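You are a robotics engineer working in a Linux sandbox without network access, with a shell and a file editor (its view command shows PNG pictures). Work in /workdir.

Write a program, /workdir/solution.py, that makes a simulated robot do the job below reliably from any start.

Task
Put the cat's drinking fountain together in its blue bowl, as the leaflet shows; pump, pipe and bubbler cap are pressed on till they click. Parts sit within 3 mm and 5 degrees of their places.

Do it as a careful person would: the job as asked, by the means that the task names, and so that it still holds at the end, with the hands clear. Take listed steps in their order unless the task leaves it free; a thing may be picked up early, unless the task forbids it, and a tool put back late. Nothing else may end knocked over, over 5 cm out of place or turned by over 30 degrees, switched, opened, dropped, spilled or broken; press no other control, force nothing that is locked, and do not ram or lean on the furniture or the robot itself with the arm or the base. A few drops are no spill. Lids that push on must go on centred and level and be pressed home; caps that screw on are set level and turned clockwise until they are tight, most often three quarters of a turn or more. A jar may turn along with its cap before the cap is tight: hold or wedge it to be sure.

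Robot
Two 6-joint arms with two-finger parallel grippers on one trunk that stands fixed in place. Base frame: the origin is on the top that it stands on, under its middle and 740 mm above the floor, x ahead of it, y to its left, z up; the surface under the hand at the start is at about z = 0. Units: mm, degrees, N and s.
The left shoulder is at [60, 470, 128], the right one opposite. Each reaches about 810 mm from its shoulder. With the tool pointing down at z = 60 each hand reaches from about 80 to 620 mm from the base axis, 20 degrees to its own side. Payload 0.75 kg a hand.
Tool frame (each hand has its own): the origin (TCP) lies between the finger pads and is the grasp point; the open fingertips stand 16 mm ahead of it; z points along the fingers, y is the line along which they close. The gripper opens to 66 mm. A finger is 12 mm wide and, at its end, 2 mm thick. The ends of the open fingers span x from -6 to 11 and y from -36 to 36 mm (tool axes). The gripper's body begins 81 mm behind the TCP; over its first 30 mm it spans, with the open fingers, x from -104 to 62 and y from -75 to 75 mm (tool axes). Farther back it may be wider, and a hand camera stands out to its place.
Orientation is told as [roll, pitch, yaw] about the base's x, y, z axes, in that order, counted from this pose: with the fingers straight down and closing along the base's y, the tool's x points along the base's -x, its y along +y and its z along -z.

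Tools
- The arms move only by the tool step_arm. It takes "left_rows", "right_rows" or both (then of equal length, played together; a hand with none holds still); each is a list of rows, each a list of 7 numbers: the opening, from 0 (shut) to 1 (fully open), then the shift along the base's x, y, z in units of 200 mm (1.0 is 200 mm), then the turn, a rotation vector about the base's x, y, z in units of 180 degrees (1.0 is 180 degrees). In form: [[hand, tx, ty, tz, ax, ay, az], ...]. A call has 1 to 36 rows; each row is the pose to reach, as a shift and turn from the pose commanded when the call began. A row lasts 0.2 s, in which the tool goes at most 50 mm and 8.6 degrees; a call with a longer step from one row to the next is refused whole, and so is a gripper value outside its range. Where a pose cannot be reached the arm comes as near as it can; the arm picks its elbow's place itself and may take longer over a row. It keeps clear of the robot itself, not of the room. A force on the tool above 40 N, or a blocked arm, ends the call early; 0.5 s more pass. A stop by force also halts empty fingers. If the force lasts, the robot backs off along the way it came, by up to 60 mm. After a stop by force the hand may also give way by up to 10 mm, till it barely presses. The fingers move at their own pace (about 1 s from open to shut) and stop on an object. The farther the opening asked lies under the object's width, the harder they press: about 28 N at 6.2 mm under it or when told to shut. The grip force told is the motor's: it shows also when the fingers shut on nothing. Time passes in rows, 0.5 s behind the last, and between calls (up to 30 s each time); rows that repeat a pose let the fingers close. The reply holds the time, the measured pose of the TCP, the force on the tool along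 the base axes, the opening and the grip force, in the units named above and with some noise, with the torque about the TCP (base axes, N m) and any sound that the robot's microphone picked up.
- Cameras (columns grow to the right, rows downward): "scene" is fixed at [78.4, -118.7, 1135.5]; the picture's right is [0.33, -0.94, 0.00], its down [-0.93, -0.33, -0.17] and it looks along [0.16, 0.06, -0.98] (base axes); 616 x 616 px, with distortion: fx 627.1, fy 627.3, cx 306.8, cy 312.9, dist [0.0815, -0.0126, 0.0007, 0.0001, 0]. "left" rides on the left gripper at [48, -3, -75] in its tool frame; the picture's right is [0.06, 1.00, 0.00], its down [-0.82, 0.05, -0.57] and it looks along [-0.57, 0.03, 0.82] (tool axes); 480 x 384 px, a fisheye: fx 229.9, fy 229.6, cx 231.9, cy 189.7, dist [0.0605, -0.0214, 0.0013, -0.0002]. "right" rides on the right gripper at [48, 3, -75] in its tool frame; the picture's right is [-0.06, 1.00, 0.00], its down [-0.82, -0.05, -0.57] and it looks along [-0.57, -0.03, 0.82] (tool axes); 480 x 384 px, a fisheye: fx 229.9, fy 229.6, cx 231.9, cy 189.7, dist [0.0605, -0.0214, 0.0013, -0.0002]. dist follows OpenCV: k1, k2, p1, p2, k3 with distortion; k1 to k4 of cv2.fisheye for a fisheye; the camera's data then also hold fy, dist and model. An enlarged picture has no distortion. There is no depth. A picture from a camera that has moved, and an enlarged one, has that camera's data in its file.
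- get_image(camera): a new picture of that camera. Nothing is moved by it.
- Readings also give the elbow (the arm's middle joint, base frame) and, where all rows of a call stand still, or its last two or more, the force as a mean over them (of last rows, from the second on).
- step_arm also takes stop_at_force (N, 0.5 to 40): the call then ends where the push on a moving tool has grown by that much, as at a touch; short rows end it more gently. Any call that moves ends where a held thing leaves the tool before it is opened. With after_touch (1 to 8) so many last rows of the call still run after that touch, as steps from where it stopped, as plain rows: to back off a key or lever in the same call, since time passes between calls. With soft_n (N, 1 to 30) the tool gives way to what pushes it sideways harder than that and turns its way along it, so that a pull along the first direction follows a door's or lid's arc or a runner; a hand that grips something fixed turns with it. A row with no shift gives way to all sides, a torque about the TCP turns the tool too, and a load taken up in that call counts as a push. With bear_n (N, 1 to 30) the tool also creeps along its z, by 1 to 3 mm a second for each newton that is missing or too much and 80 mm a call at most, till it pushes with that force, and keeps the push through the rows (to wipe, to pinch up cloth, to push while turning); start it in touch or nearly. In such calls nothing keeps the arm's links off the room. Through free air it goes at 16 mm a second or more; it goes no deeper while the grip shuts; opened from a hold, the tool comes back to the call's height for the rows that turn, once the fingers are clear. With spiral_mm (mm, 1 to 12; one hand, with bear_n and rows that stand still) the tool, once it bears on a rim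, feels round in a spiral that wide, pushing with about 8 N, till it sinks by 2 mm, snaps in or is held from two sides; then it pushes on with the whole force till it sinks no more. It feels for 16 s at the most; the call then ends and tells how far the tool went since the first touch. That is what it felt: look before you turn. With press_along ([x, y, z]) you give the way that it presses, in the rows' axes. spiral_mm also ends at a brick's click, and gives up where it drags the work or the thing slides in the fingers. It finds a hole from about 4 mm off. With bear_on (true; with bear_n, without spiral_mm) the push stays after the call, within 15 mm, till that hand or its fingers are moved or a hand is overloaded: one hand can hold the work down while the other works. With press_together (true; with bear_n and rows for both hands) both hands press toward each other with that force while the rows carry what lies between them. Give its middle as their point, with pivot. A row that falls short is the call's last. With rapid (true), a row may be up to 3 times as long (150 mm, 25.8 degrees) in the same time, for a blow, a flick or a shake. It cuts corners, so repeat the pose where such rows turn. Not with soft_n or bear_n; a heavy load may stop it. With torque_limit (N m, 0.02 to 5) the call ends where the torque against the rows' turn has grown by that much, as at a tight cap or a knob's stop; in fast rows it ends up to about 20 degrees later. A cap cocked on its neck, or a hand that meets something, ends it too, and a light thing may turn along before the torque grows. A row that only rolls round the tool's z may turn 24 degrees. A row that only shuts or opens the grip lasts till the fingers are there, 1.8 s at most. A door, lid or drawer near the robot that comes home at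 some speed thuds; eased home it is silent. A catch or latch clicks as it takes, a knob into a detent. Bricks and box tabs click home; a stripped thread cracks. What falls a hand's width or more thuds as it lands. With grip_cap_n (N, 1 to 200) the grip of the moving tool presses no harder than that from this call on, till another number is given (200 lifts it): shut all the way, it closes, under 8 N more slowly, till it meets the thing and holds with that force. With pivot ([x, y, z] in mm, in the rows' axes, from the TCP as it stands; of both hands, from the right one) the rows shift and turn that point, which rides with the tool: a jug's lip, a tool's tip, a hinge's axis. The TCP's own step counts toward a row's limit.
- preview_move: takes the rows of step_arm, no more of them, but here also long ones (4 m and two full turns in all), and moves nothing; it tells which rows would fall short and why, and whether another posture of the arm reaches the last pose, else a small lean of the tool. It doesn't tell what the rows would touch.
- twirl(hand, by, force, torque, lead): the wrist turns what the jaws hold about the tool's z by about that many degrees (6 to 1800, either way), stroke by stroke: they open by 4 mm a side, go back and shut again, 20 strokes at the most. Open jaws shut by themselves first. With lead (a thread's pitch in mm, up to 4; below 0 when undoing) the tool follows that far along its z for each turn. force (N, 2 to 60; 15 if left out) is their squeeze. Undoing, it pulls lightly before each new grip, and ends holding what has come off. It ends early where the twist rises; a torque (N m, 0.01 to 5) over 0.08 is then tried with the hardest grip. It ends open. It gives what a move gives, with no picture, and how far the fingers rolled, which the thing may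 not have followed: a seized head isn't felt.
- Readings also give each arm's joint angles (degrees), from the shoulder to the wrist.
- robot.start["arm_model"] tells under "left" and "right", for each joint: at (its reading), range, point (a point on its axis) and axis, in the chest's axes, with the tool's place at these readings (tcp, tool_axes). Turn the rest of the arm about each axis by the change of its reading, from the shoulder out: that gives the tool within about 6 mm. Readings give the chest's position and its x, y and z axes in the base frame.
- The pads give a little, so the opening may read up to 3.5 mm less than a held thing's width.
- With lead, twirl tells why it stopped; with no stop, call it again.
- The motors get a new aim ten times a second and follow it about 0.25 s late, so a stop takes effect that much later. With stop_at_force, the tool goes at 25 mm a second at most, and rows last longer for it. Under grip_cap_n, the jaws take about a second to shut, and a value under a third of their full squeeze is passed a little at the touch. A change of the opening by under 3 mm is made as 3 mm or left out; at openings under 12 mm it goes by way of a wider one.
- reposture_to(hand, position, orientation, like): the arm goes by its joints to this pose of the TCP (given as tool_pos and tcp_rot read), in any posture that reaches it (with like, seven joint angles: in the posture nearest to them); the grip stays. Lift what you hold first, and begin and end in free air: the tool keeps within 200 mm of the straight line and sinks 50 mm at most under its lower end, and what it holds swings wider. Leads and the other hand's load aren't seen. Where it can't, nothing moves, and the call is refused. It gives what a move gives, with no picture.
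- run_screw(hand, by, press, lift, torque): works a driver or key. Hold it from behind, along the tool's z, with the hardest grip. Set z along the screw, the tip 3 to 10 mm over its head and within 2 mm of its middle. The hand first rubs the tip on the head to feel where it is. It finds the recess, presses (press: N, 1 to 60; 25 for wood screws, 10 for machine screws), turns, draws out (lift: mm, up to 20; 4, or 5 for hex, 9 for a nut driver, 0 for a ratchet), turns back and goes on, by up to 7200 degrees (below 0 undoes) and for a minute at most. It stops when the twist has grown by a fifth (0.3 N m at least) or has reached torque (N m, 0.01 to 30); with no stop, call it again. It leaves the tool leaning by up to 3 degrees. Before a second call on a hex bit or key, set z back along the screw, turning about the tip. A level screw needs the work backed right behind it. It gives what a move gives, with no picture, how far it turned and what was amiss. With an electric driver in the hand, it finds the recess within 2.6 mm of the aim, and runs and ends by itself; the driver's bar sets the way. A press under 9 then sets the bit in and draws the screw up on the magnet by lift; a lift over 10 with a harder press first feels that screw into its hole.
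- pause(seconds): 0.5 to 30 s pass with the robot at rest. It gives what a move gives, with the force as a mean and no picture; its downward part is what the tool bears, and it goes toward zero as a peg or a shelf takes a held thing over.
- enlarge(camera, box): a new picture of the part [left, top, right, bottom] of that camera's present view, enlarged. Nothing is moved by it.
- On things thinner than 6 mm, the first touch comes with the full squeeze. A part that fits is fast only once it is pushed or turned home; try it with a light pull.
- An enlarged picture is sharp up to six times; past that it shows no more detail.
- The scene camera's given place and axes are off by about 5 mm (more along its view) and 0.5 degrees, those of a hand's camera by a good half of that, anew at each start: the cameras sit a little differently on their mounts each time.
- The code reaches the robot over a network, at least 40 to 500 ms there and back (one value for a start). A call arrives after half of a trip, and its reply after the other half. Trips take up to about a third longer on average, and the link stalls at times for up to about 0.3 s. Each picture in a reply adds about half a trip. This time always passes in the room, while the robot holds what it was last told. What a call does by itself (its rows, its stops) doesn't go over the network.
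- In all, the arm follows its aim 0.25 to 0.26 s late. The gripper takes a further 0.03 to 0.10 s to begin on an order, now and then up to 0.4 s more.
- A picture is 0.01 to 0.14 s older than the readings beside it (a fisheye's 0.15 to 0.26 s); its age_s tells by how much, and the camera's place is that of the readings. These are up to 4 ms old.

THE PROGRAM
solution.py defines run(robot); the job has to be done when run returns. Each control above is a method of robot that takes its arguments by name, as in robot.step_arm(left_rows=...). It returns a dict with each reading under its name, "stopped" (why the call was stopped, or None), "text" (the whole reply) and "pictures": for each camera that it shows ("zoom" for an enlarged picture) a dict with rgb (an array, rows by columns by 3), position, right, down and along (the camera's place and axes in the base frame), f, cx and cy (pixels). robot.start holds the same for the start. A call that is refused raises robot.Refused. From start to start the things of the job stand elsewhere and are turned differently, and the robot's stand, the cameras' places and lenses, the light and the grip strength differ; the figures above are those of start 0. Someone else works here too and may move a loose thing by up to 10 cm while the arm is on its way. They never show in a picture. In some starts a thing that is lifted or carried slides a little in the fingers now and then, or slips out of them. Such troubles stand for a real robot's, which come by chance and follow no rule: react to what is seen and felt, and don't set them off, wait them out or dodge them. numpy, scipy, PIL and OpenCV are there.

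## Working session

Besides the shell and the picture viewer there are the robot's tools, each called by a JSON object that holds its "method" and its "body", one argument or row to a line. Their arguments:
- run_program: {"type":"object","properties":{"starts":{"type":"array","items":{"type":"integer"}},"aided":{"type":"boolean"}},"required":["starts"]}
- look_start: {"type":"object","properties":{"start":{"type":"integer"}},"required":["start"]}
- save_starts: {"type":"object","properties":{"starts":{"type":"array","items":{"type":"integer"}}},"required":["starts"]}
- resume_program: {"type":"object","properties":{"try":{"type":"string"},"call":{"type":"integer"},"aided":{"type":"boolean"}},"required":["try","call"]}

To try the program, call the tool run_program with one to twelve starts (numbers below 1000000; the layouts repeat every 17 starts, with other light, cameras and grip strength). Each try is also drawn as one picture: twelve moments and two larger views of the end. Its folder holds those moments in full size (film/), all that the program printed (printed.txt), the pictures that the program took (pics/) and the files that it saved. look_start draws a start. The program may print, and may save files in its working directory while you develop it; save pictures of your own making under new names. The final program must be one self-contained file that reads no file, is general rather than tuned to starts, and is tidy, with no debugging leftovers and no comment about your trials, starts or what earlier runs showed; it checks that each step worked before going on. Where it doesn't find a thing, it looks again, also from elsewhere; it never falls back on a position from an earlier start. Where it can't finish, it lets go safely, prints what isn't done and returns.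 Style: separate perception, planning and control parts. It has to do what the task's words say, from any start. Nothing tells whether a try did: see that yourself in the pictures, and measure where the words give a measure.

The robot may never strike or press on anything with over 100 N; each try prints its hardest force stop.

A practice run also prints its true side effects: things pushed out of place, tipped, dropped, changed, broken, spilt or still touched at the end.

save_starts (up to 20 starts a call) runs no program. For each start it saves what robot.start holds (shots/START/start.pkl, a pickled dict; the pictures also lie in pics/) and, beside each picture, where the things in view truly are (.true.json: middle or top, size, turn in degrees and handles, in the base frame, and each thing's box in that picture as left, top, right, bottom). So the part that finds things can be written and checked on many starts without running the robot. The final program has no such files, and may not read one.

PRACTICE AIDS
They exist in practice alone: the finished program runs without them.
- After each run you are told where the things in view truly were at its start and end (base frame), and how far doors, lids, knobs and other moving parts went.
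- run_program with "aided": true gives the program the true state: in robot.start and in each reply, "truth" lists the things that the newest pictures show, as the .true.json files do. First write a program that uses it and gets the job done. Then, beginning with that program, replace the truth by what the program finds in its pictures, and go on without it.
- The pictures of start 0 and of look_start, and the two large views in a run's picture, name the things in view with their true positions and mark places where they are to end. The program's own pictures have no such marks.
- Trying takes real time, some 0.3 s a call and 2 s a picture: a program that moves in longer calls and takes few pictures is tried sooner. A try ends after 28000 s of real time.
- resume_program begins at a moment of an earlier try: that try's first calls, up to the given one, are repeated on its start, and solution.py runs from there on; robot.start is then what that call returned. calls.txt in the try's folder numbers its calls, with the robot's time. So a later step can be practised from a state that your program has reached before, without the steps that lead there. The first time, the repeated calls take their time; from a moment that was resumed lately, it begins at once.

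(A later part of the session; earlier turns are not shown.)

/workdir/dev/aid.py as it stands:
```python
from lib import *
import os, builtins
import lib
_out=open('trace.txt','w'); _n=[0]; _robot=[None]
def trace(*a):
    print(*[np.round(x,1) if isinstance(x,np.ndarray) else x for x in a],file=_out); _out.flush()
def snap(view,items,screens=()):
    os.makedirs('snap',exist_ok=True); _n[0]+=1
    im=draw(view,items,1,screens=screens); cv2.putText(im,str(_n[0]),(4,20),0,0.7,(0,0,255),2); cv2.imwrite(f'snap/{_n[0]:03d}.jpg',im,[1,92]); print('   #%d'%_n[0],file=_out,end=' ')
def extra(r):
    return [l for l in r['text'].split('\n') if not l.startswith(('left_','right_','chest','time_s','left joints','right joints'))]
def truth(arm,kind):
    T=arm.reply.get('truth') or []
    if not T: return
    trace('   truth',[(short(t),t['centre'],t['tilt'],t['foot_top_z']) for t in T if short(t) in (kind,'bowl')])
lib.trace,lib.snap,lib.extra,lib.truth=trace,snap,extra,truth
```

```bash
cd /workdir; ls; ls src dev runs; wc -l src/*.py; cat solution.py
```

```text
dev
mont.py
pics
runs
shots
solution.py
src
start0
tmp
dev:
__pycache__
aid.py
base.py
cal.pkl
dims.py
fing.pkl
fr.py
fr2.py
fr3.py
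lib.py
mont.py
prof.py
replay.py
snaps.py
sol_dev.py
sum.py
t1.py
t10.py
t11.py
t12.py
t13.py
t14.py
t15.py
t16.py
t17.py
t18.py
t2.py
t3.py
t4.py
t5.py
t6.py
t7.py
t8.py
t9.py
tr.sh
views009.pkl

runs:
002_start1
003_start2
004_start0
005_start11
005_start14
005_start16
006_start0
006_start16
007_start0
008_start0
009_start0
010_start18
010_start19
010_start21
010_start25
010_start28
010_start29
010_start30
010_start33
011_start34
011_start35
011_start36
011_start38
012_start35
012_start36
012_start37
012_start39
012_start40
012_start41
012_start42
012_start43

src:
a_geometry.py
b_shapes.py
c_edges.py
d_hand.py
e_world.py
f_find.py
h_plan.py
k_arm.py
l_scout.py
m_job.py
  112 src/a_geometry.py
  120 src/b_shapes.py
  217 src/c_edges.py
  104 src/d_hand.py
  154 src/e_world.py
  155 src/f_find.py
  275 src/h_plan.py
  205 src/k_arm.py
  155 src/l_scout.py
  280 src/m_job.py
 1777 total
import sys; sys.path.insert(0,'/workdir/dev')
from aid import *
def run(robot):
    S=robot.start; s='left' if S['left_finger_gap']<60 else 'right'
    lk=Linkage(S['arm_model'][s],np.array(S['chest position'])) if 'arm_model' in S else None
    T0=read_pose(S,s); out=unit((T0[:3,3]-[60,470 if s=='left' else -470,0])*[1,1,0]); side=np.cross(UP,out); B=np.array([out,side,UP])
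    R=Log(robot)
    def go(name,d=(0,0,0),n=3,**k):
        d=B.T@np.array(d,float)
        rows=[[0,*(d*min(1,(i+1)/3)/200),0,0,0] for i in range(n)]
        try: r=R.step_arm(**{s+'_rows':rows},**k)
        except robot.Refused as e: print(name,'REFUSED',e); return
        e=difference(read_pose(r,s),T0)
        print(name,np.round(B@e[:3],1),np.round(B@e[3:],1),'F',np.round(B@r[s+'_ft_force'],1),np.round(B@r[s+'_wrist_torque'],2),r.get('heard') or '',r['stopped'] or '')
    go('rest')
    go('soft bear16',n=10,bear_n=16,press_along=[0,0,-1],soft_n=1)
    go('soft bear24',n=10,bear_n=24,press_along=[0,0,-1],soft_n=1)
    go('soft bear2',n=10,bear_n=2,press_along=[0,0,-1],soft_n=1)
    for k in range(3): go('down6',(0,0,-6),5)
    for k in range(3): go('in3',(-3,0,0),5)
    for k in range(3): go('out3',(3,0,0),5)
    for k in range(3): go('up6',(0,0,6),5)
```

```bash
cd /workdir; cat src/a_geometry.py src/b_shapes.py src/k_arm.py
```

```text
"""Puts the cat's drinking fountain together in its bowl, in the order of the leaflet."""
from collections import Counter
from itertools import chain, islice, product

import cv2
import numpy as np
from scipy import ndimage
from scipy.linalg import block_diag
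from scipy.spatial.transform import Rotation

# ======================================================================================
# Geometry. Lengths are in mm, angles in degrees, poses are 4 x 4 matrices.
# ======================================================================================

UP = np.array([0.0, 0.0, 1.0])
TOOL_DOWN = np.diag([-1.0, 1.0, -1.0])


def unit(v):
    v = np.asarray(v, float)
    return v / (np.linalg.norm(v, axis=-1, keepdims=True) + 1e-12)


def rot_y(angle):
    c, s = np.cos(np.radians(angle)), np.sin(np.radians(angle))
    return np.array([[c, 0, s], [0, 1.0, 0], [-s, 0, c]])


def rot_z(angle):
    c, s = np.cos(np.radians(angle)), np.sin(np.radians(angle))
    return np.array([[c, -s, 0], [s, c, 0], [0, 0, 1.0]])


def rot_vec(vector):
    return Rotation.from_rotvec(vector, degrees=True).as_matrix()


def vec_of(rotation):
    return Rotation.from_matrix(rotation).as_rotvec(degrees=True)


def angle_between(a, b):
    return float(np.degrees(np.arccos(np.clip(unit(a) @ unit(b), -1, 1))))


def rot_between(a, b):
    """The shortest turn that takes direction a to direction b."""
    return rot_vec(unit(np.cross(a, b) + [1e-12, 0, 0]) * angle_between(a, b))


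def bearing(v):
    return float(np.degrees(np.arctan2(v[1], v[0])))


def pose(position=(0, 0, 0), rotation=np.eye(3)):
    matrix = np.eye(4)
    matrix[:3, :3], matrix[:3, 3] = rotation, position
    return matrix


def inverse(matrix):
    return pose(-matrix[:3, :3].T @ matrix[:3, 3], matrix[:3, :3].T)


def apply(matrix, points):
    return np.asarray(points, float) @ matrix[:3, :3].T + matrix[:3, 3]


def shifted(matrix, shift):
    return pose(matrix[:3, 3] + shift, matrix[:3, :3])


def spun(matrix, spin):
    """The pose turned about its own z."""
    return matrix @ pose(rotation=rot_z(spin))


def twist(six):
    """A small pose change from three shifts and a rotation vector."""
    return pose(six[:3], rot_vec(six[3:]))


def six_of(matrix):
    return np.r_[matrix[:3, 3], vec_of(matrix[:3, :3])]


def nudged(matrix, six):
    """The pose shifted and turned about its own origin, in the base's axes."""
    return pose(matrix[:3, 3] + six[:3], rot_vec(six[3:]) @ matrix[:3, :3])


def difference(target, matrix):
    """The shift and turn, in the base's axes, that nudge the pose to the target."""
    return np.r_[target[:3, 3] - matrix[:3, 3], vec_of(target[:3, :3] @ matrix[:3, :3].T)]


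def carried(lever):
    """Maps a body's small shift and turn at one point to those at the end of the lever."""
    matrix = np.eye(6)
    matrix[:3, 3:] = np.radians(np.cross(np.eye(3), lever)).T
    return matrix


def circle(radius, height, count, centre=(0, 0)):
    a = np.arange(count) * 2 * np.pi / count
    return np.stack([centre[0] + radius * np.cos(a), centre[1] + radius * np.sin(a),
                     np.full(count, float(height))], 1)


def tool_rotation(heading, lean):
    """Fingers down and leaning toward the heading; the hand camera looks that way too."""
    return rot_z(heading) @ rot_y(-lean) @ TOOL_DOWN


# ======================================================================================
# The parts: bodies of revolution, standing on z = 0 as they are to be fitted.
# ======================================================================================

class Shape:
    """A cross-section of (radius, height, weight) corners, anticlockwise, and painted circles.

    The weight tells how well a corner shows where it does not lie on the outline.
    """

    def __init__(self, section, marks=(), fittings=()):
        section = np.array(section, float)
        self.start, self.end = section[:, :2], np.roll(section[:, :2], -1, 0)
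        faces = (self.end - self.start)[:, ::-1] * [1, -1]
        self.edges = [(*corner, np.array([faces[i - 1], faces[i]])) for i, corner in enumerate(section) if corner[0]]
        self.edges += [(*mark, np.zeros((2, 2))) for mark in marks]
        self.fittings = fittings
        self.radius, self.height = section[:, 0].max(), section[:, 1].max()

    def outline(self, eye, spacing):
        """Points, tangents and weights along the edges and the outline seen from the eye."""
        points, tangents, weights = [], [], []
        for radius, height, weight, faces in self.edges:
            ring = circle(radius, height, int(np.clip(2 * np.pi * radius / spacing, 14, 150)))
            sight = np.stack([ring[:, :2] @ eye[:2] / radius - radius, eye[2] - ring[:, 2]], 1)
            weight = np.where((sight @ faces.T).prod(1) < 0, max(weight, 1.0), weight)
            ring = ring[weight > 0]
            points.append(ring)
            tangents.append(unit(ring[:, [1, 0, 2]] * [-1, 1, 0]))
            weights.append(weight[weight > 0])
        reach, facing = np.hypot(eye[0], eye[1]) + 1e-9, np.arctan2(eye[1], eye[0])
        for (r0, z0), (r1, z1) in zip(self.start, self.end):
            if z1 - z0 < 2.6 or r0 == 0:
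                continue
            cosine = (r0 + (r1 - r0) / (z1 - z0) * (eye[2] - z0)) / reach
            if abs(cosine) >= 1:
                continue
            count = max(1, int((z1 - z0) / spacing))
            t = (np.arange(count)[:, None] + 0.5) / count
            for a in facing + np.arccos(cosine) * np.array([1, -1]):
                foot = np.array([r0 * np.cos(a), r0 * np.sin(a), z0])
                span = np.array([r1 * np.cos(a), r1 * np.sin(a), z1]) - foot
                points.append(foot + t * span)
                tangents.append(np.tile(unit(span), (count, 1)))
                weights.append(np.ones(count))
        for shape, place in self.fittings:
            p, t, w = shape.outline(eye - place, spacing)
            points.append(p + place)
            tangents.append(t)
            weights.append(w)
        return np.vstack(points), np.vstack(tangents), np.concatenate(weights)

    def hides(self, points, eye):
        """Which of the points this body hides from the eye."""
        ray = unit(eye - points)
        hidden = np.zeros(len(points), bool)
        middle = UP * self.height / 2 - points
        miss = np.linalg.norm(np.cross(middle, ray), axis=1)
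        near = miss < np.hypot(self.radius, self.height / 2)
        p, d = points[near, None, :], ray[near, None, :]
        (r0, z0), (r1, z1) = self.start.T, self.end.T
        flat = z0 == z1
        slope = (r1 - r0) / np.where(flat, 1, z1 - z0)
        base, growth = r0 + slope * (p[..., 2] - z0), slope * d[..., 2]
        a = d[..., 0] ** 2 + d[..., 1] ** 2 - growth ** 2
        b = p[..., 0] * d[..., 0] + p[..., 1] * d[..., 1] - base * growth
        c = p[..., 0] ** 2 + p[..., 1] ** 2 - base ** 2
        limit = np.linalg.norm(eye - p, axis=-1)
        with np.errstate(all="ignore"):
            t = (z0 - p[..., 2]) / d[..., 2]
            r = np.hypot(p[..., 0] + t * d[..., 0], p[..., 1] + t * d[..., 1])
            hit = flat & (t > 0.3) & (t < limit) & ((r - r0) * (r - r1) < 0)
            root = np.sqrt(b * b - a * c)
            for t in ((-b + root) / a, (-b - root) / a):
                z = p[..., 2] + t * d[..., 2]
                hit |= ~flat & (t > 0.3) & (t < limit) & ((z - z0) * (z - z1) < 0)
        hidden[near] = hit.any(1)
        for shape, place in self.fittings:
            hidden |= shape.hides(points - place, eye - place)
        return hidden

    def distance(self, points):
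        """How far the points are from the body's surface."""
        flat = np.stack([np.hypot(points[:, 0], points[:, 1]), points[:, 2]], 1)[:, None] - self.start
        side = self.end - self.start
        t = np.clip((flat * side).sum(2) / (side * side).sum(1), 0, 1)
        distance = np.linalg.norm(flat - t[..., None] * side, axis=2).min(1)
        for shape, place in self.fittings:
            distance = np.minimum(distance, shape.distance(points - place))
        return distance


POCKET_CIRCLE, TRAY_FLOOR = 47.0, 3.0
POCKET = Shape([(23.8, 3, 0.4), (23.8, 9, 1), (22.0, 9, 0.7), (20.8, 7.8, 0.2), (20.8, 3.3, 0.4)])
POCKET_PLACES = circle(POCKET_CIRCLE, 0, 3)
SHAPES = {
    "bowl": Shape([(0, 0, 0), (80, 0, 0), (82.4, 4, 0), (87.4, 78, 0), (86.8, 80, 0), (83.7, 80, 0.4),
                   (81.6, 50, 0.7), (75.1, 50, 0.8), (74.1, 8, 0.5), (26.5, 8, 0.3), (26.5, 13.8, 1),
                   (23.9, 13.6, 0.8), (22.6, 12.2, 0), (22.6, 8, 0.1), (0, 8, 0)]),
    "pump": Shape([(0, 0, 0), (20.7, 0, 0), (22, 1.3, 1), (22, 32.4, 1), (20.5, 34, 0.5), (6, 34, 0.3),
                   (6, 46, 0.4), (4.8, 48, 0.4), (0, 48, 0)], marks=[(22.2, 12, 1), (22.2, 24, 1)]),
    "sleeve": Shape([(22.9, 1.5, 0.5), (24.2, 0, 0), (29.5, 0, 1), (29.5, 26, 1), (22.9, 26, 1)]),
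    "pipe": Shape([(7.4, 0, 0.7), (12, 0, 1), (12, 6, 1), (9, 6, 0.5), (9, 88.1, 0.5), (7.8, 90, 0.6),
                   (6.2, 90, 1), (6.2, 1.2, 0)]),
    "tray": Shape([(9.7, 1.7, 0.7), (11.2, 0, 0), (78, 0, 0), (79.5, 1.4, 0.7), (79.5, 8, 1), (76.5, 8, 1),
                   (76.5, 3, 0.3), (15, 3, 0.5), (15, 24, 1), (9.7, 24, 1)],
                  fittings=[(POCKET, place) for place in POCKET_PLACES]),
    "pod": Shape([(0, 0, 0), (19, 0, 0), (20, 1, 1), (20, 16, 1), (19, 17, 0.4), (0, 17, 0)],
                 marks=[(16.5, 17.05, 1.5)]),
    "dish": Shape([(9.7, 1.7, 0.7), (11.2, 0, 0), (78, 0, 0), (82, 5, 0), (89, 5, 0), (89, 8, 0.7), (78.3, 8, 1),
                   (75.5, 3, 0.5), (16, 3, 0.7), (16, 20, 1), (9.7, 20, 1.5)]),
    "ring": Shape([(9.4, 1.2, 0.5), (10.8, 0, 0), (14.8, 0, 0), (16, 1.2, 1), (16, 8.8, 1), (14.8, 10, 0.4),
                   (10.8, 10, 0.5), (9.4, 8.8, 1)]),
    "cup": Shape([(9.7, 1.6, 0.7), (11.2, 0, 0), (20, 0, 0), (21, 1.4, 0.3), (29, 10, 1), (29, 20, 1), (26, 20, 1),
                  (26, 10, 0.6), (20, 4, 0.6), (9.7, 4, 1)]),
    "cap": Shape([(9.3, 0, 0), (16, 0, 1), (16, 15, 0.2), (12.2, 20, 0), (7, 22.3, 0), (3.5, 23, 1.5),
                  (0, 23, 0), (0, 14, 0), (9.3, 14, 0)]),
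}


# ======================================================================================
# Control: moving one arm precisely in spite of its soft joints, and taking its pictures.
# ======================================================================================

# Tolerances for steering: three shifts and three turns, in the base's axes.
ROUGH = np.array([1.5, 1.5, 2.0, 1.0, 1.0, 2.0])
PINCH = np.array([1.2, 1.2, 0.8, 1.5, 1.5, 3.0])
FINE = np.array([0.45, 0.45, 1.6, 1.2, 1.2, 6.0])
SLIDE = np.array([0.5, 0.5, 2.0, 0.8, 0.8, 3.0])


class Mishap(Exception):
    """Something went otherwise than planned, and the step needs a fresh look: what, and where."""

    def __init__(self, what, spot=None):
        super().__init__(what, spot)


class Arm:
    """One arm with its gripper and camera.

    A joint sags under its load and sticks within a band of friction. Each move allows for both,
    so the arm keeps track of where each joint's aim stands in its band: the slack.
    """

    SAG = np.array([0.0, 1.68, 1.54, 4.0, 3.3, 0.0])
    BAND = np.array([0.22, 0.09, 0.45, 0.10, 0.08, 0.33])
    BAND_GROWTH = np.array([0.0, 0.93, 0.0, 2.0, 2.5, 0.0])
    SCATTER = np.array([0.13, 0.20, 0.28, 0.12, 0.17, 0.20])
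    MOST_ROWS = 36

    def __init__(self, robot, side, world):
        self.robot, self.side, self.world, self.link = robot, side, world, world.links[side]
        self.q, self.slack, self.opening = None, np.zeros(6), FULL_OPENING
        self.load, self.clicked = None, False
        self.read(robot.start)
        view = View(robot.start["pictures"][side])
        self.given_mount = view.pose = inverse(self.link.forward(self.q)) @ view.pose
        self.lens = view
        fingers = fit_model([view], Fingers(self.gap), pose(), [2.5, 2.5, 2.5, 0.01, 0.01, 0.01], tries=300)
        self.mount = inverse(fingers.pose) @ self.given_mount

    def read(self, reply):
        key = self.side + "_"
        tool = pose(reply[key + "tool_pos"],
                    Rotation.from_euler("xyz", reply[key + "tcp_rot"], degrees=True).as_matrix() @ TOOL_DOWN)
        q = np.delete(reply[key + "joint angles"], 2) * self.link.sense
        slopes = self.link.jacobian(q)
        q = q + np.linalg.solve(slopes.T @ slopes + 0.02 * np.eye(6), slopes.T @ difference(tool, self.link.forward(q)))
        if self.q is not None:
            self.world.moved(self.side, q - self.q)
        self.q, self.gap, self.reply = q, reply[key + "finger_gap"], reply

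    @property
    def tool(self):
        return self.world.tool(self.side, self.q)

    def band(self, q):
        return self.BAND + self.BAND_GROWTH * np.abs(self.link.loads(q))

    def aim(self, q, slack):
        return self.link.forward(q - self.SAG * self.link.loads(q) + slack)

    def send(self, changes, **options):
        """Plays rows of shifts and turns from the present aim, and tells whether they ran to their end."""
        rows = [[float(self.opening / FULL_OPENING), *map(float, change / [200, 200, 200, 180, 180, 180])]
                for change in changes]
        reply = self.robot.step_arm(**{self.side + "_rows": rows}, **options)
        self.read(reply)
        self.clicked |= any(sound in str(reply.get("heard")) for sound in ("snap", "click"))
        if reply["stopped"] or reply.get("heard"): trace("   !!", self.side, reply["stopped"], reply.get("heard"), self.gap)  # dev
        if reply["stopped"]:
            self.slack = np.zeros(6)
        if self.load and ("left the tool" in str(reply["stopped"]) or self.gap < 0.7 * HOLDS[self.load.kind].width):
            self.drop_load()
        return not reply["stopped"]

    def drop_load(self):
        kind, self.load = self.load.kind, None
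        raise Mishap(f"the {kind} left the fingers", self.tool[:3, 3])

    def follow(self, route, shift=34, turn=7):
        """Takes the joints along a route of postures, easing into the last; joints at rest are relaxed."""
        path = spaced([self.q, *route], self.link, shift, turn)
        if np.linalg.norm(self.link.jacobian(path[-1]) @ (path[-1] - path[-2])) > 10:
            path[-1:] = [path[-2] + (path[-1] - path[-2]) * share for share in (0.6, 0.9, 1.0)]
        ways = np.sign(np.diff(path, axis=0).round(6))
        aims = [self.aim(self.q, self.slack)] + [self.aim(q, way * self.band(q)) for q, way in zip(path[1:], ways)]
        index = 1
        while index < len(aims):
            step = difference(aims[index], aims[index - 1])
            if np.linalg.norm(step[:3]) > 48 or np.linalg.norm(step[3:]) > 8.3:
                aims.insert(index, nudged(aims[index - 1], step / 2))
            else:
                index += 1
        before = self.q
        for first in range(1, len(aims), self.MOST_ROWS):
            if not self.send([difference(aim, aims[first - 1]) for aim in aims[first:first + self.MOST_ROWS]]):
                return False
        band = self.band(self.q)
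        slack = np.clip(ways[-1] * band + path[-1] - self.q, -band, band)
        self.slack = np.where((self.q - before) * ways[-1] > 1.0, ways[-1] * band, slack)
        return True

    def travel(self, tool, ignore=None):
        """Takes the tool to a pose by a route with room to spare."""
        goal = self.world.joints(self.side, tool)
        if goal is None:
            raise Mishap("a pose is out of reach")
        hull = Hull(self.gap, self.load) if self.load else Hull(max(self.gap, self.opening))
        route = Space(self.world, self.side, ignore).route(self.q, goal, hull)
        arrived = self.follow(route[1:])
        trace("travel", self.side, len(route), difference(tool, self.tool))  # dev
        if not arrived:
            raise Mishap("the arm was stopped on its way")

    def park(self):
        sign = np.sign(self.link.shoulder[1])
        tool = pose([300, 450 * sign, 280], tool_rotation(-10 * sign, 10))
        if np.linalg.norm(self.tool[:3, 3] - tool[:3, 3]) > 40:
            self.travel(tool)

    def rise(self, height):
        """Lifts the tool straight up."""
        self.steer(pose(), shifted(self.tool, UP * height), SLIDE, moves=1)

    def steer(self, frame, target, tolerance, moves=4):
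        """Brings a frame that rides on the tool to a target, to within six tolerances if it can.

        Every joint that moves adds some scatter, so each move uses only the joints that are worth it.
        Returns what is left of the way.
        """
        for _ in range(moves):
            now = self.tool @ frame
            way = difference(target, now) / tolerance
            if np.abs(way).max() <= 1:
                break
            slopes = carried(now[:3, 3] - self.tool[:3, 3]) @ self.link.jacobian(self.q) / tolerance[:, None]
            best, change = way @ way, None
            for used in map(np.array, product((False, True), repeat=6)):
                step = np.zeros(6)
                step[used] = np.linalg.solve(slopes[:, used].T @ slopes[:, used] + 0.02 * np.eye(used.sum()),
                                             slopes[:, used].T @ way)
                cost = ((way - slopes @ step) ** 2).sum() + ((slopes * self.SCATTER * used) ** 2).sum() * 0.7
                if cost < best - 1e-6:
                    best, change = cost, step
            if change is None:
                break
            if not self.follow(self.straight(frame, change), shift=14, turn=4):
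                break
        return difference(target, self.tool @ frame)

    def straight(self, frame, change):
        """Postures that keep the frame on the straight line along which a change of the joints starts."""
        start, used = self.tool @ frame, change != 0
        way = carried(start[:3, 3] - self.tool[:3, 3]) @ self.link.jacobian(self.q) @ change
        if np.abs(change).max() < 2:
            return [self.q + change]
        q, route, weights = self.q.copy(), [], np.array([1, 1, 1, 1.5, 1.5, 1.5])
        for share in np.linspace(0, 1, int(np.linalg.norm(way[:3]) / 14) + 2)[1:]:
            for _ in range(3):
                tool = self.world.tool(self.side, q)
                now = tool @ frame
                slopes = (carried(now[:3, 3] - tool[:3, 3]) @ self.link.jacobian(q))[:, used] * weights[:, None]
                q[used] += np.linalg.solve(slopes.T @ slopes + 0.05 * np.eye(used.sum()),
                                           slopes.T @ (difference(nudged(start, way * share), now) * weights))
            route.append(q.copy())
        return route

    def grip(self, opening):
        """Moves the fingers and waits for them."""
        self.opening = opening
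        self.send(np.zeros((3, 6)))

    def release(self):
        """Opens the fingers a little way."""
        self.load = None
        self.grip(min(FULL_OPENING, self.gap + 9))

    def bear(self, force, seconds, **options):
        """Presses straight down with the force."""
        self.send(np.zeros((int(seconds / 0.2), 6)), bear_n=force, press_along=[0, 0, -1], **options)
        self.slack = self.band(self.q) * np.sign(np.linalg.lstsq(self.link.jacobian(self.q), -np.eye(6)[2],
                                                                 rcond=None)[0].round(2))

    def look(self, points=None):
        """A picture from the hand's camera; enlarged round the points, if any are given."""
        if points is None:
            picture = self.robot.get_image(camera=self.side)["pictures"][self.side]
        else:
            pixels = self.lens.pixels(apply(inverse(self.tool @ self.mount), points))
            low, high = np.maximum(pixels.min(0), 0), np.minimum(pixels.max(0), self.lens.size)
            half = np.clip((high - low).max() / 2 + 8, 45, 160)
            middle = np.clip((low + high) / 2, half, self.lens.size - half)
            box = [int(value) for value in np.r_[middle - half, middle + half]]
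            picture = self.robot.enlarge(camera=self.side, box=box)["pictures"]["zoom"]
        view = View(picture)
        camera = self.link.forward(self.q) @ self.given_mount
        view.side, view.q = self.side, self.q
        view.mount = self.mount @ pose(rotation=camera[:3, :3].T @ view.pose[:3, :3])
        self.world.place_view(view)
        Fingers(self.gap).blank(view, view.mount)
        return view
```

```bash
cd /workdir; cat src/m_job.py
```

```text
# ======================================================================================
# The job: one part after the other, each taken, put in, and checked.
# ======================================================================================

class Step:
    """A part's place in the bowl: its height, how far it slides in to get there, and whether it clicks."""

    def __init__(self, kind, height, rise, clicks=False):
        self.kind, self.height, self.rise, self.clicks = kind, height, rise, clicks


STEPS = (Step("pump", 8, 6, True), Step("sleeve", 14, 28), Step("pipe", 42, 14, True), Step("tray", 50, 82),
         Step("pod", 53, 6), Step("pod", 53, 6), Step("pod", 53, 6), Step("dish", 75, 57), Step("ring", 95, 37),
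         Step("cup", 105, 27), Step("cap", 122, 10, True))
PINCH_POINT = pose([2.5, 0, 14])
ATTEMPTS = 8


class GiveUp(Exception):
    """The job cannot be finished."""


class Job:
    """Carries out the steps, and starts a step afresh from what is seen whenever it goes wrong."""

    def __init__(self, robot):
        chest = np.array(robot.start["chest position"])
        self.world = World({side: Linkage(robot.start["arm_model"][side], chest) for side in SIDES})
        self.arms = {side: Arm(robot, side, self.world) for side in SIDES}
        self.scout = Scout(self.world, self.arms, ["bowl"] + [step.kind for step in STEPS])
        self.fountain = self.scout.fountain
        self.pockets = list(POCKET_PLACES)
        self.steps = list(STEPS)
        self.delivery = None

    def seats(self, step):
        """The poses in the fountain where the step's part may go."""
        return [pose(place + UP * step.height) for place in (self.pockets if step.kind == "pod" else [0])]

    def provide(self, kind, spot=None):
        """The known loose things of a kind, after a search if there are none."""
        if not any(thing.kind == kind for thing in self.world.things):
            self.scout.search(kind, spot)
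        things = [thing for thing in self.world.things if thing.kind == kind]
        if not things:
            raise GiveUp(f"the {kind} is nowhere to be seen")
        return things

    def lose(self, thing, reason):
        self.world.remove(thing)
        raise Mishap(f"the {thing.kind} {reason}", thing.pose[:3, 3])

    # ---- Taking a part up and setting it down ----

    def fetch(self, step, spot):
        """Takes up a part for the step, so that it can be put in. Returns the arm."""
        targets = [self.fountain.pose @ seat for seat in self.seats(step)]
        for _ in range(3):
            things = self.provide(step.kind, spot)
            grasps = [plan_grasp(self.world, thing, targets, step.rise) for thing in things]
            if any(grasps):
                return self.lift(self.take(min(filter(None, grasps), key=lambda grasp: grasp.cost)), step)
            detour = plan_detour(self.world, things[0], targets, step.rise)
            if detour is None:
                break
            self.set_down(self.lift(self.take(detour), step), [detour.target])
        raise GiveUp(f"the {step.kind} cannot be taken up as it lies")

    def take(self, grasp):
        """Closes the fingers on a part. Returns the arm."""
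        arm, thing, hold = self.arms[grasp.side], grasp.thing, HOLDS[grasp.thing.kind]
        trace("=====", thing.kind, grasp.side, round(np.degrees(np.arctan2(grasp.grip[0, 2], -grasp.grip[2, 2]))), "%.1f" % grasp.cost, max(a.reply["time_s"] for a in self.arms.values()))  # dev
        grip = inverse(thing.pose) @ grasp.source @ grasp.grip
        self.scout.other(arm).park()
        arm.opening = FULL_OPENING
        arm.travel(shifted(thing.pose @ grip, UP * HOVER))
        for height, tolerance, moves in ((14, ROUGH, 2), (0, PINCH, 5)):
            if not self.scout.observe_again(arm.look(thing.corners), thing):
                self.lose(thing, "is not where it was")
            arm.opening = hold.opening
            left = arm.steer(PINCH_POINT, shifted(thing.pose @ grip @ PINCH_POINT, UP * height), tolerance, moves)
            trace("at", height, left)  # dev
        if np.abs(left[:3]).max() > 4:
            self.lose(thing, "could not be reached")
        arm.grip(hold.shut)
        trace("gap", arm.gap, arm.reply[arm.side + "_gripper_force"])  # dev
        if not 0.8 * hold.width < arm.gap < hold.width + 3:
            self.lose(thing, "is not between the fingers")
        self.world.remove(thing)
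        place = inverse(arm.tool) @ thing.pose
        place[1, 3] -= apply(place, UP * hold.height)[1]
        arm.load = Thing(thing.kind, place)
        return arm

    def lift(self, arm, step):
        """Lifts the held part clear of the table, or off the fountain, and checks that it came along."""
        foot = apply(arm.tool, arm.load.pose[:3, 3])
        over_bowl = np.linalg.norm(foot[:2] - self.fountain.pose[:2, 3]) < SHAPES["bowl"].radius
        arm.rise(max(HOVER, over_bowl * (step.height + step.rise + 20 - foot[2])))
        self.scout.check_load(arm, arm.look(apply(arm.tool, arm.load.corners)))
        return arm

    def choose_pose(self, arm, places, rise):
        """Of the places, the one that suits the held part best, turned about its axis to suit the arm."""
        return best_pose(Space(self.world, arm.side), places, inverse(arm.load.pose),
                         Hull(HOLDS[arm.load.kind].release, caution=0.3), (0, rise / 2, rise + 25))[1]

    def set_down(self, arm, places=()):
        """Leaves the held part on the table, at one of the places or else on any free patch."""
        load = arm.load
        options = (self.choose_pose(arm, [place], 20)
                   for place in chain(places, resting_places(self.world, Thing(load.kind, arm.tool @ load.pose))))
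        place = next((place for place in options if place is not None), None)
        if place is None:
            raise GiveUp(f"there is no room to set the {load.kind} down")
        arm.travel(shifted(place, UP * 35) @ inverse(load.pose))
        arm.steer(load.pose, shifted(place, UP * 7), ROUGH, moves=2)
        left = arm.steer(load.pose, place, PINCH * [3, 3, 1, 1, 1, 2], moves=3)
        trace("set down", left)  # dev
        load.pose = shifted(place, -left[:3] * [1, 1, 0])
        self.world.add(load, load.play(3, 5) + [0, 0, 0.3, 0.2, 0.2, 0.01])
        arm.release()
        arm.rise(HOVER)
        if not self.scout.observe_again(arm.look(load.corners), load):
            self.lose(load, "did not stay where it was put")

    # ---- Putting a part in ----

    def sight(self, arm):
        """Measures the held part against its seat; the other hand looks where the part hides the bowl."""
        load, fountain = arm.load, self.fountain
        points = np.vstack([fountain.corners, apply(arm.tool, load.corners)])
        wide = SHAPES[load.kind].radius > 60
        view = arm.look(apply(arm.tool, load.corners) if wide else points)
        self.scout.check_load(arm, view)
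        if wide:
            view = self.scout.other(arm).look(points)
        if not self.scout.observe_again(view, fountain):
            self.lose(fountain, "is not where it was")
        if wide:
            self.scout.watch_load(view, arm)

    def insert(self, arm, step):
        """Carries the held part over its seat, lines it up, puts it in and lets go."""
        target = self.choose_pose(arm, [self.fountain.pose @ seat for seat in self.seats(step)], step.rise)
        if target is None:
            self.set_down(arm)
            raise Mishap(f"the {step.kind} cannot be put in as it is held")
        seat, watcher = inverse(self.fountain.pose) @ target, self.scout.other(arm)

        def steer(height, tolerance, moves):
            return arm.steer(arm.load.pose, shifted(self.fountain.pose @ seat, UP * height), tolerance, moves)

        if SHAPES[step.kind].radius > 60:
            watcher.travel(viewpoint(self.world, watcher.side, apply(self.fountain.pose, UP * 100), 370, 55))
        else:
            watcher.park()
        arm.travel(shifted(target, UP * (step.rise + 30)) @ inverse(arm.load.pose))
        self.delivery, arm.clicked = (arm, seat), False
        self.sight(arm)
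        for _ in range(3):
            steer(step.rise + 9, FINE * [2, 2, 1.5, 1, 1, 1], 3)
            self.sight(arm)
            left = steer(step.rise + 4, FINE, 7)
            trace("aligned", left)  # dev
            truth(arm, step.kind)  # dev
            left = steer(max(step.rise - 8, 3 * step.clicks), FINE, 1)
            trace("entered", left, arm.reply[arm.side + "_ft_force"], arm.gap)  # dev
            if left[2] > -4.5 or step.clicks:
                break
        else:
            arm.bear(8, 1.0, spiral_mm=4)
        if step.clicks:
            self.press_home(arm)
        elif HOLDS[step.kind].soft:
            steer(step.rise - 16, SLIDE, 1)
        else:
            if step.rise > 12:
                steer(2, SLIDE, 1)
            arm.bear(3, 1.6)
        trace("home", steer(0, FINE, 0), arm.reply[arm.side + "_ft_force"], arm.gap)  # dev
        arm.release()
        arm.rise(step.rise + 25)

    def press_home(self, arm):
        """Presses harder and harder till the held part clicks, then eases off."""
        for force in (16, 24, 30, 30):
            if not arm.clicked:
                arm.bear(force, 1.4)
                trace("borne", force, arm.clicked, arm.reply[arm.side + "_ft_force"])  # dev
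        arm.bear(2, 1.6)

    def inspect(self, arm, step, seat):
        """Looks at a seat from the side. Returns the pose in the fountain of the part at or over it, or None."""
        fountain, shape = self.fountain, SHAPES[step.kind]
        arm.opening = FULL_OPENING
        middle = apply(fountain.pose @ seat, UP * shape.height / 2)
        arm.travel(viewpoint(self.world, arm.side, middle, 170 + shape.radius, 26 if step.height < 60 else 42))
        fountain.model.bodies.append((shape, seat))
        view = arm.look(np.vstack([fountain.corners, middle + UP * (step.rise + shape.height)]))
        seen = self.scout.observe_again(view, fountain)
        fountain.model.bodies.pop()
        if not seen:
            self.lose(fountain, "is not where it was")
        part = Model([(shape, pose())])
        fits = [fit_model([view], part, shifted(fountain.pose @ seat, UP * height), spread,
                          [(fountain.model, fountain.pose)], tries=150)
                for height, spread in ((1, [0.6, 0.6, 2.5, 1, 1, 3]), (step.rise / 2, [0.8, 0.8, step.rise / 3, 2, 2, 3]),
                                       (step.rise, [4, 4, 4, 9, 9, 3]))]
        fit = max(fits[1:], key=lambda fit: fit.support)
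        fit = fit if fit.support > fits[0].support + 0.06 else fits[0]
        snap(view, [(part, fit.pose)], [(fountain.model, fountain.pose)])  # dev
        trace("inspect", ["%.2f" % f.support for f in fits], fit.count, difference(fit.pose, fountain.pose @ seat))  # dev
        truth(arm, step.kind)  # dev
        return inverse(fountain.pose) @ fit.pose if fit.support > FOUND + 0.05 else None

    def confirm(self, step):
        """Checks the part that was last left on the fountain. If it is not home, it counts as loose again."""
        arm, seat = self.delivery
        place = self.inspect(arm, step, seat)
        self.delivery = None
        if place is None:
            raise Mishap(f"the {step.kind} is not at its place", self.fountain.pose[:3, 3])
        offset, tilt = np.linalg.norm(place[:3, 3] - seat[:3, 3]), angle_between(place[:3, 2], UP)
        if offset > 2.8 + 1.5 * arm.clicked or tilt > 4.5 or step.clicks and not arm.clicked:
            self.world.add(Thing(step.kind, self.fountain.pose @ place), [1, 1, 1, 2, 2, 1])
            raise Mishap(f"the {step.kind} is not home")
        if step.kind == "tray":
            self.fountain.pose = spun(self.fountain.pose, bearing(place[:3, 0]))
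            self.world.doubt(self.fountain, [0, 0, 0, 0, 0, 2])
        if step.kind == "pod":
            self.pockets = [pocket for pocket in self.pockets if np.linalg.norm(pocket[:2] - seat[:2, 3]) > 10]
        self.fountain.model.bodies.append((SHAPES[step.kind], pose(seat[:3, 3])))
        self.scout.needed[step.kind] -= 1

    def fit(self, step):
        spot = None
        for _ in range(ATTEMPTS):
            try:
                self.provide("bowl", spot)
                holder = next((arm for arm in self.arms.values() if arm.load), None)
                if holder or not self.delivery:
                    self.insert(holder or self.fetch(step, spot), step)
                return self.confirm(step)
            except Mishap as mishap:
                print(f"Looking again: {mishap.args[0]}.")
                trace("MISHAP", mishap.args)  # dev
                spot = mishap.args[1]
                self.recover()
        raise GiveUp(f"the {step.kind} did not go in")

    def recover(self):
        """Gets the hands clear after a mishap."""
        for arm in self.arms.values():
            if not arm.load:
                arm.release()
            if arm.tool[2, 3] < 200:
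                arm.rise(min(70, 205 - arm.tool[2, 3]))

    def run(self):
        try:
            for arm in self.arms.values():
                arm.park()
            self.scout.search()
            while self.steps:
                self.fit(self.steps[0])
                self.steps.pop(0)
            print("The fountain is put together.")
        except GiveUp as reason:
            print(f"Stopping: {reason}. Not done: {', '.join(step.kind for step in self.steps)}.")
        for arm in self.arms.values():
            if arm.load:
                self.set_down(arm)
            arm.park()


def run(robot):
    Job(robot).run()
```

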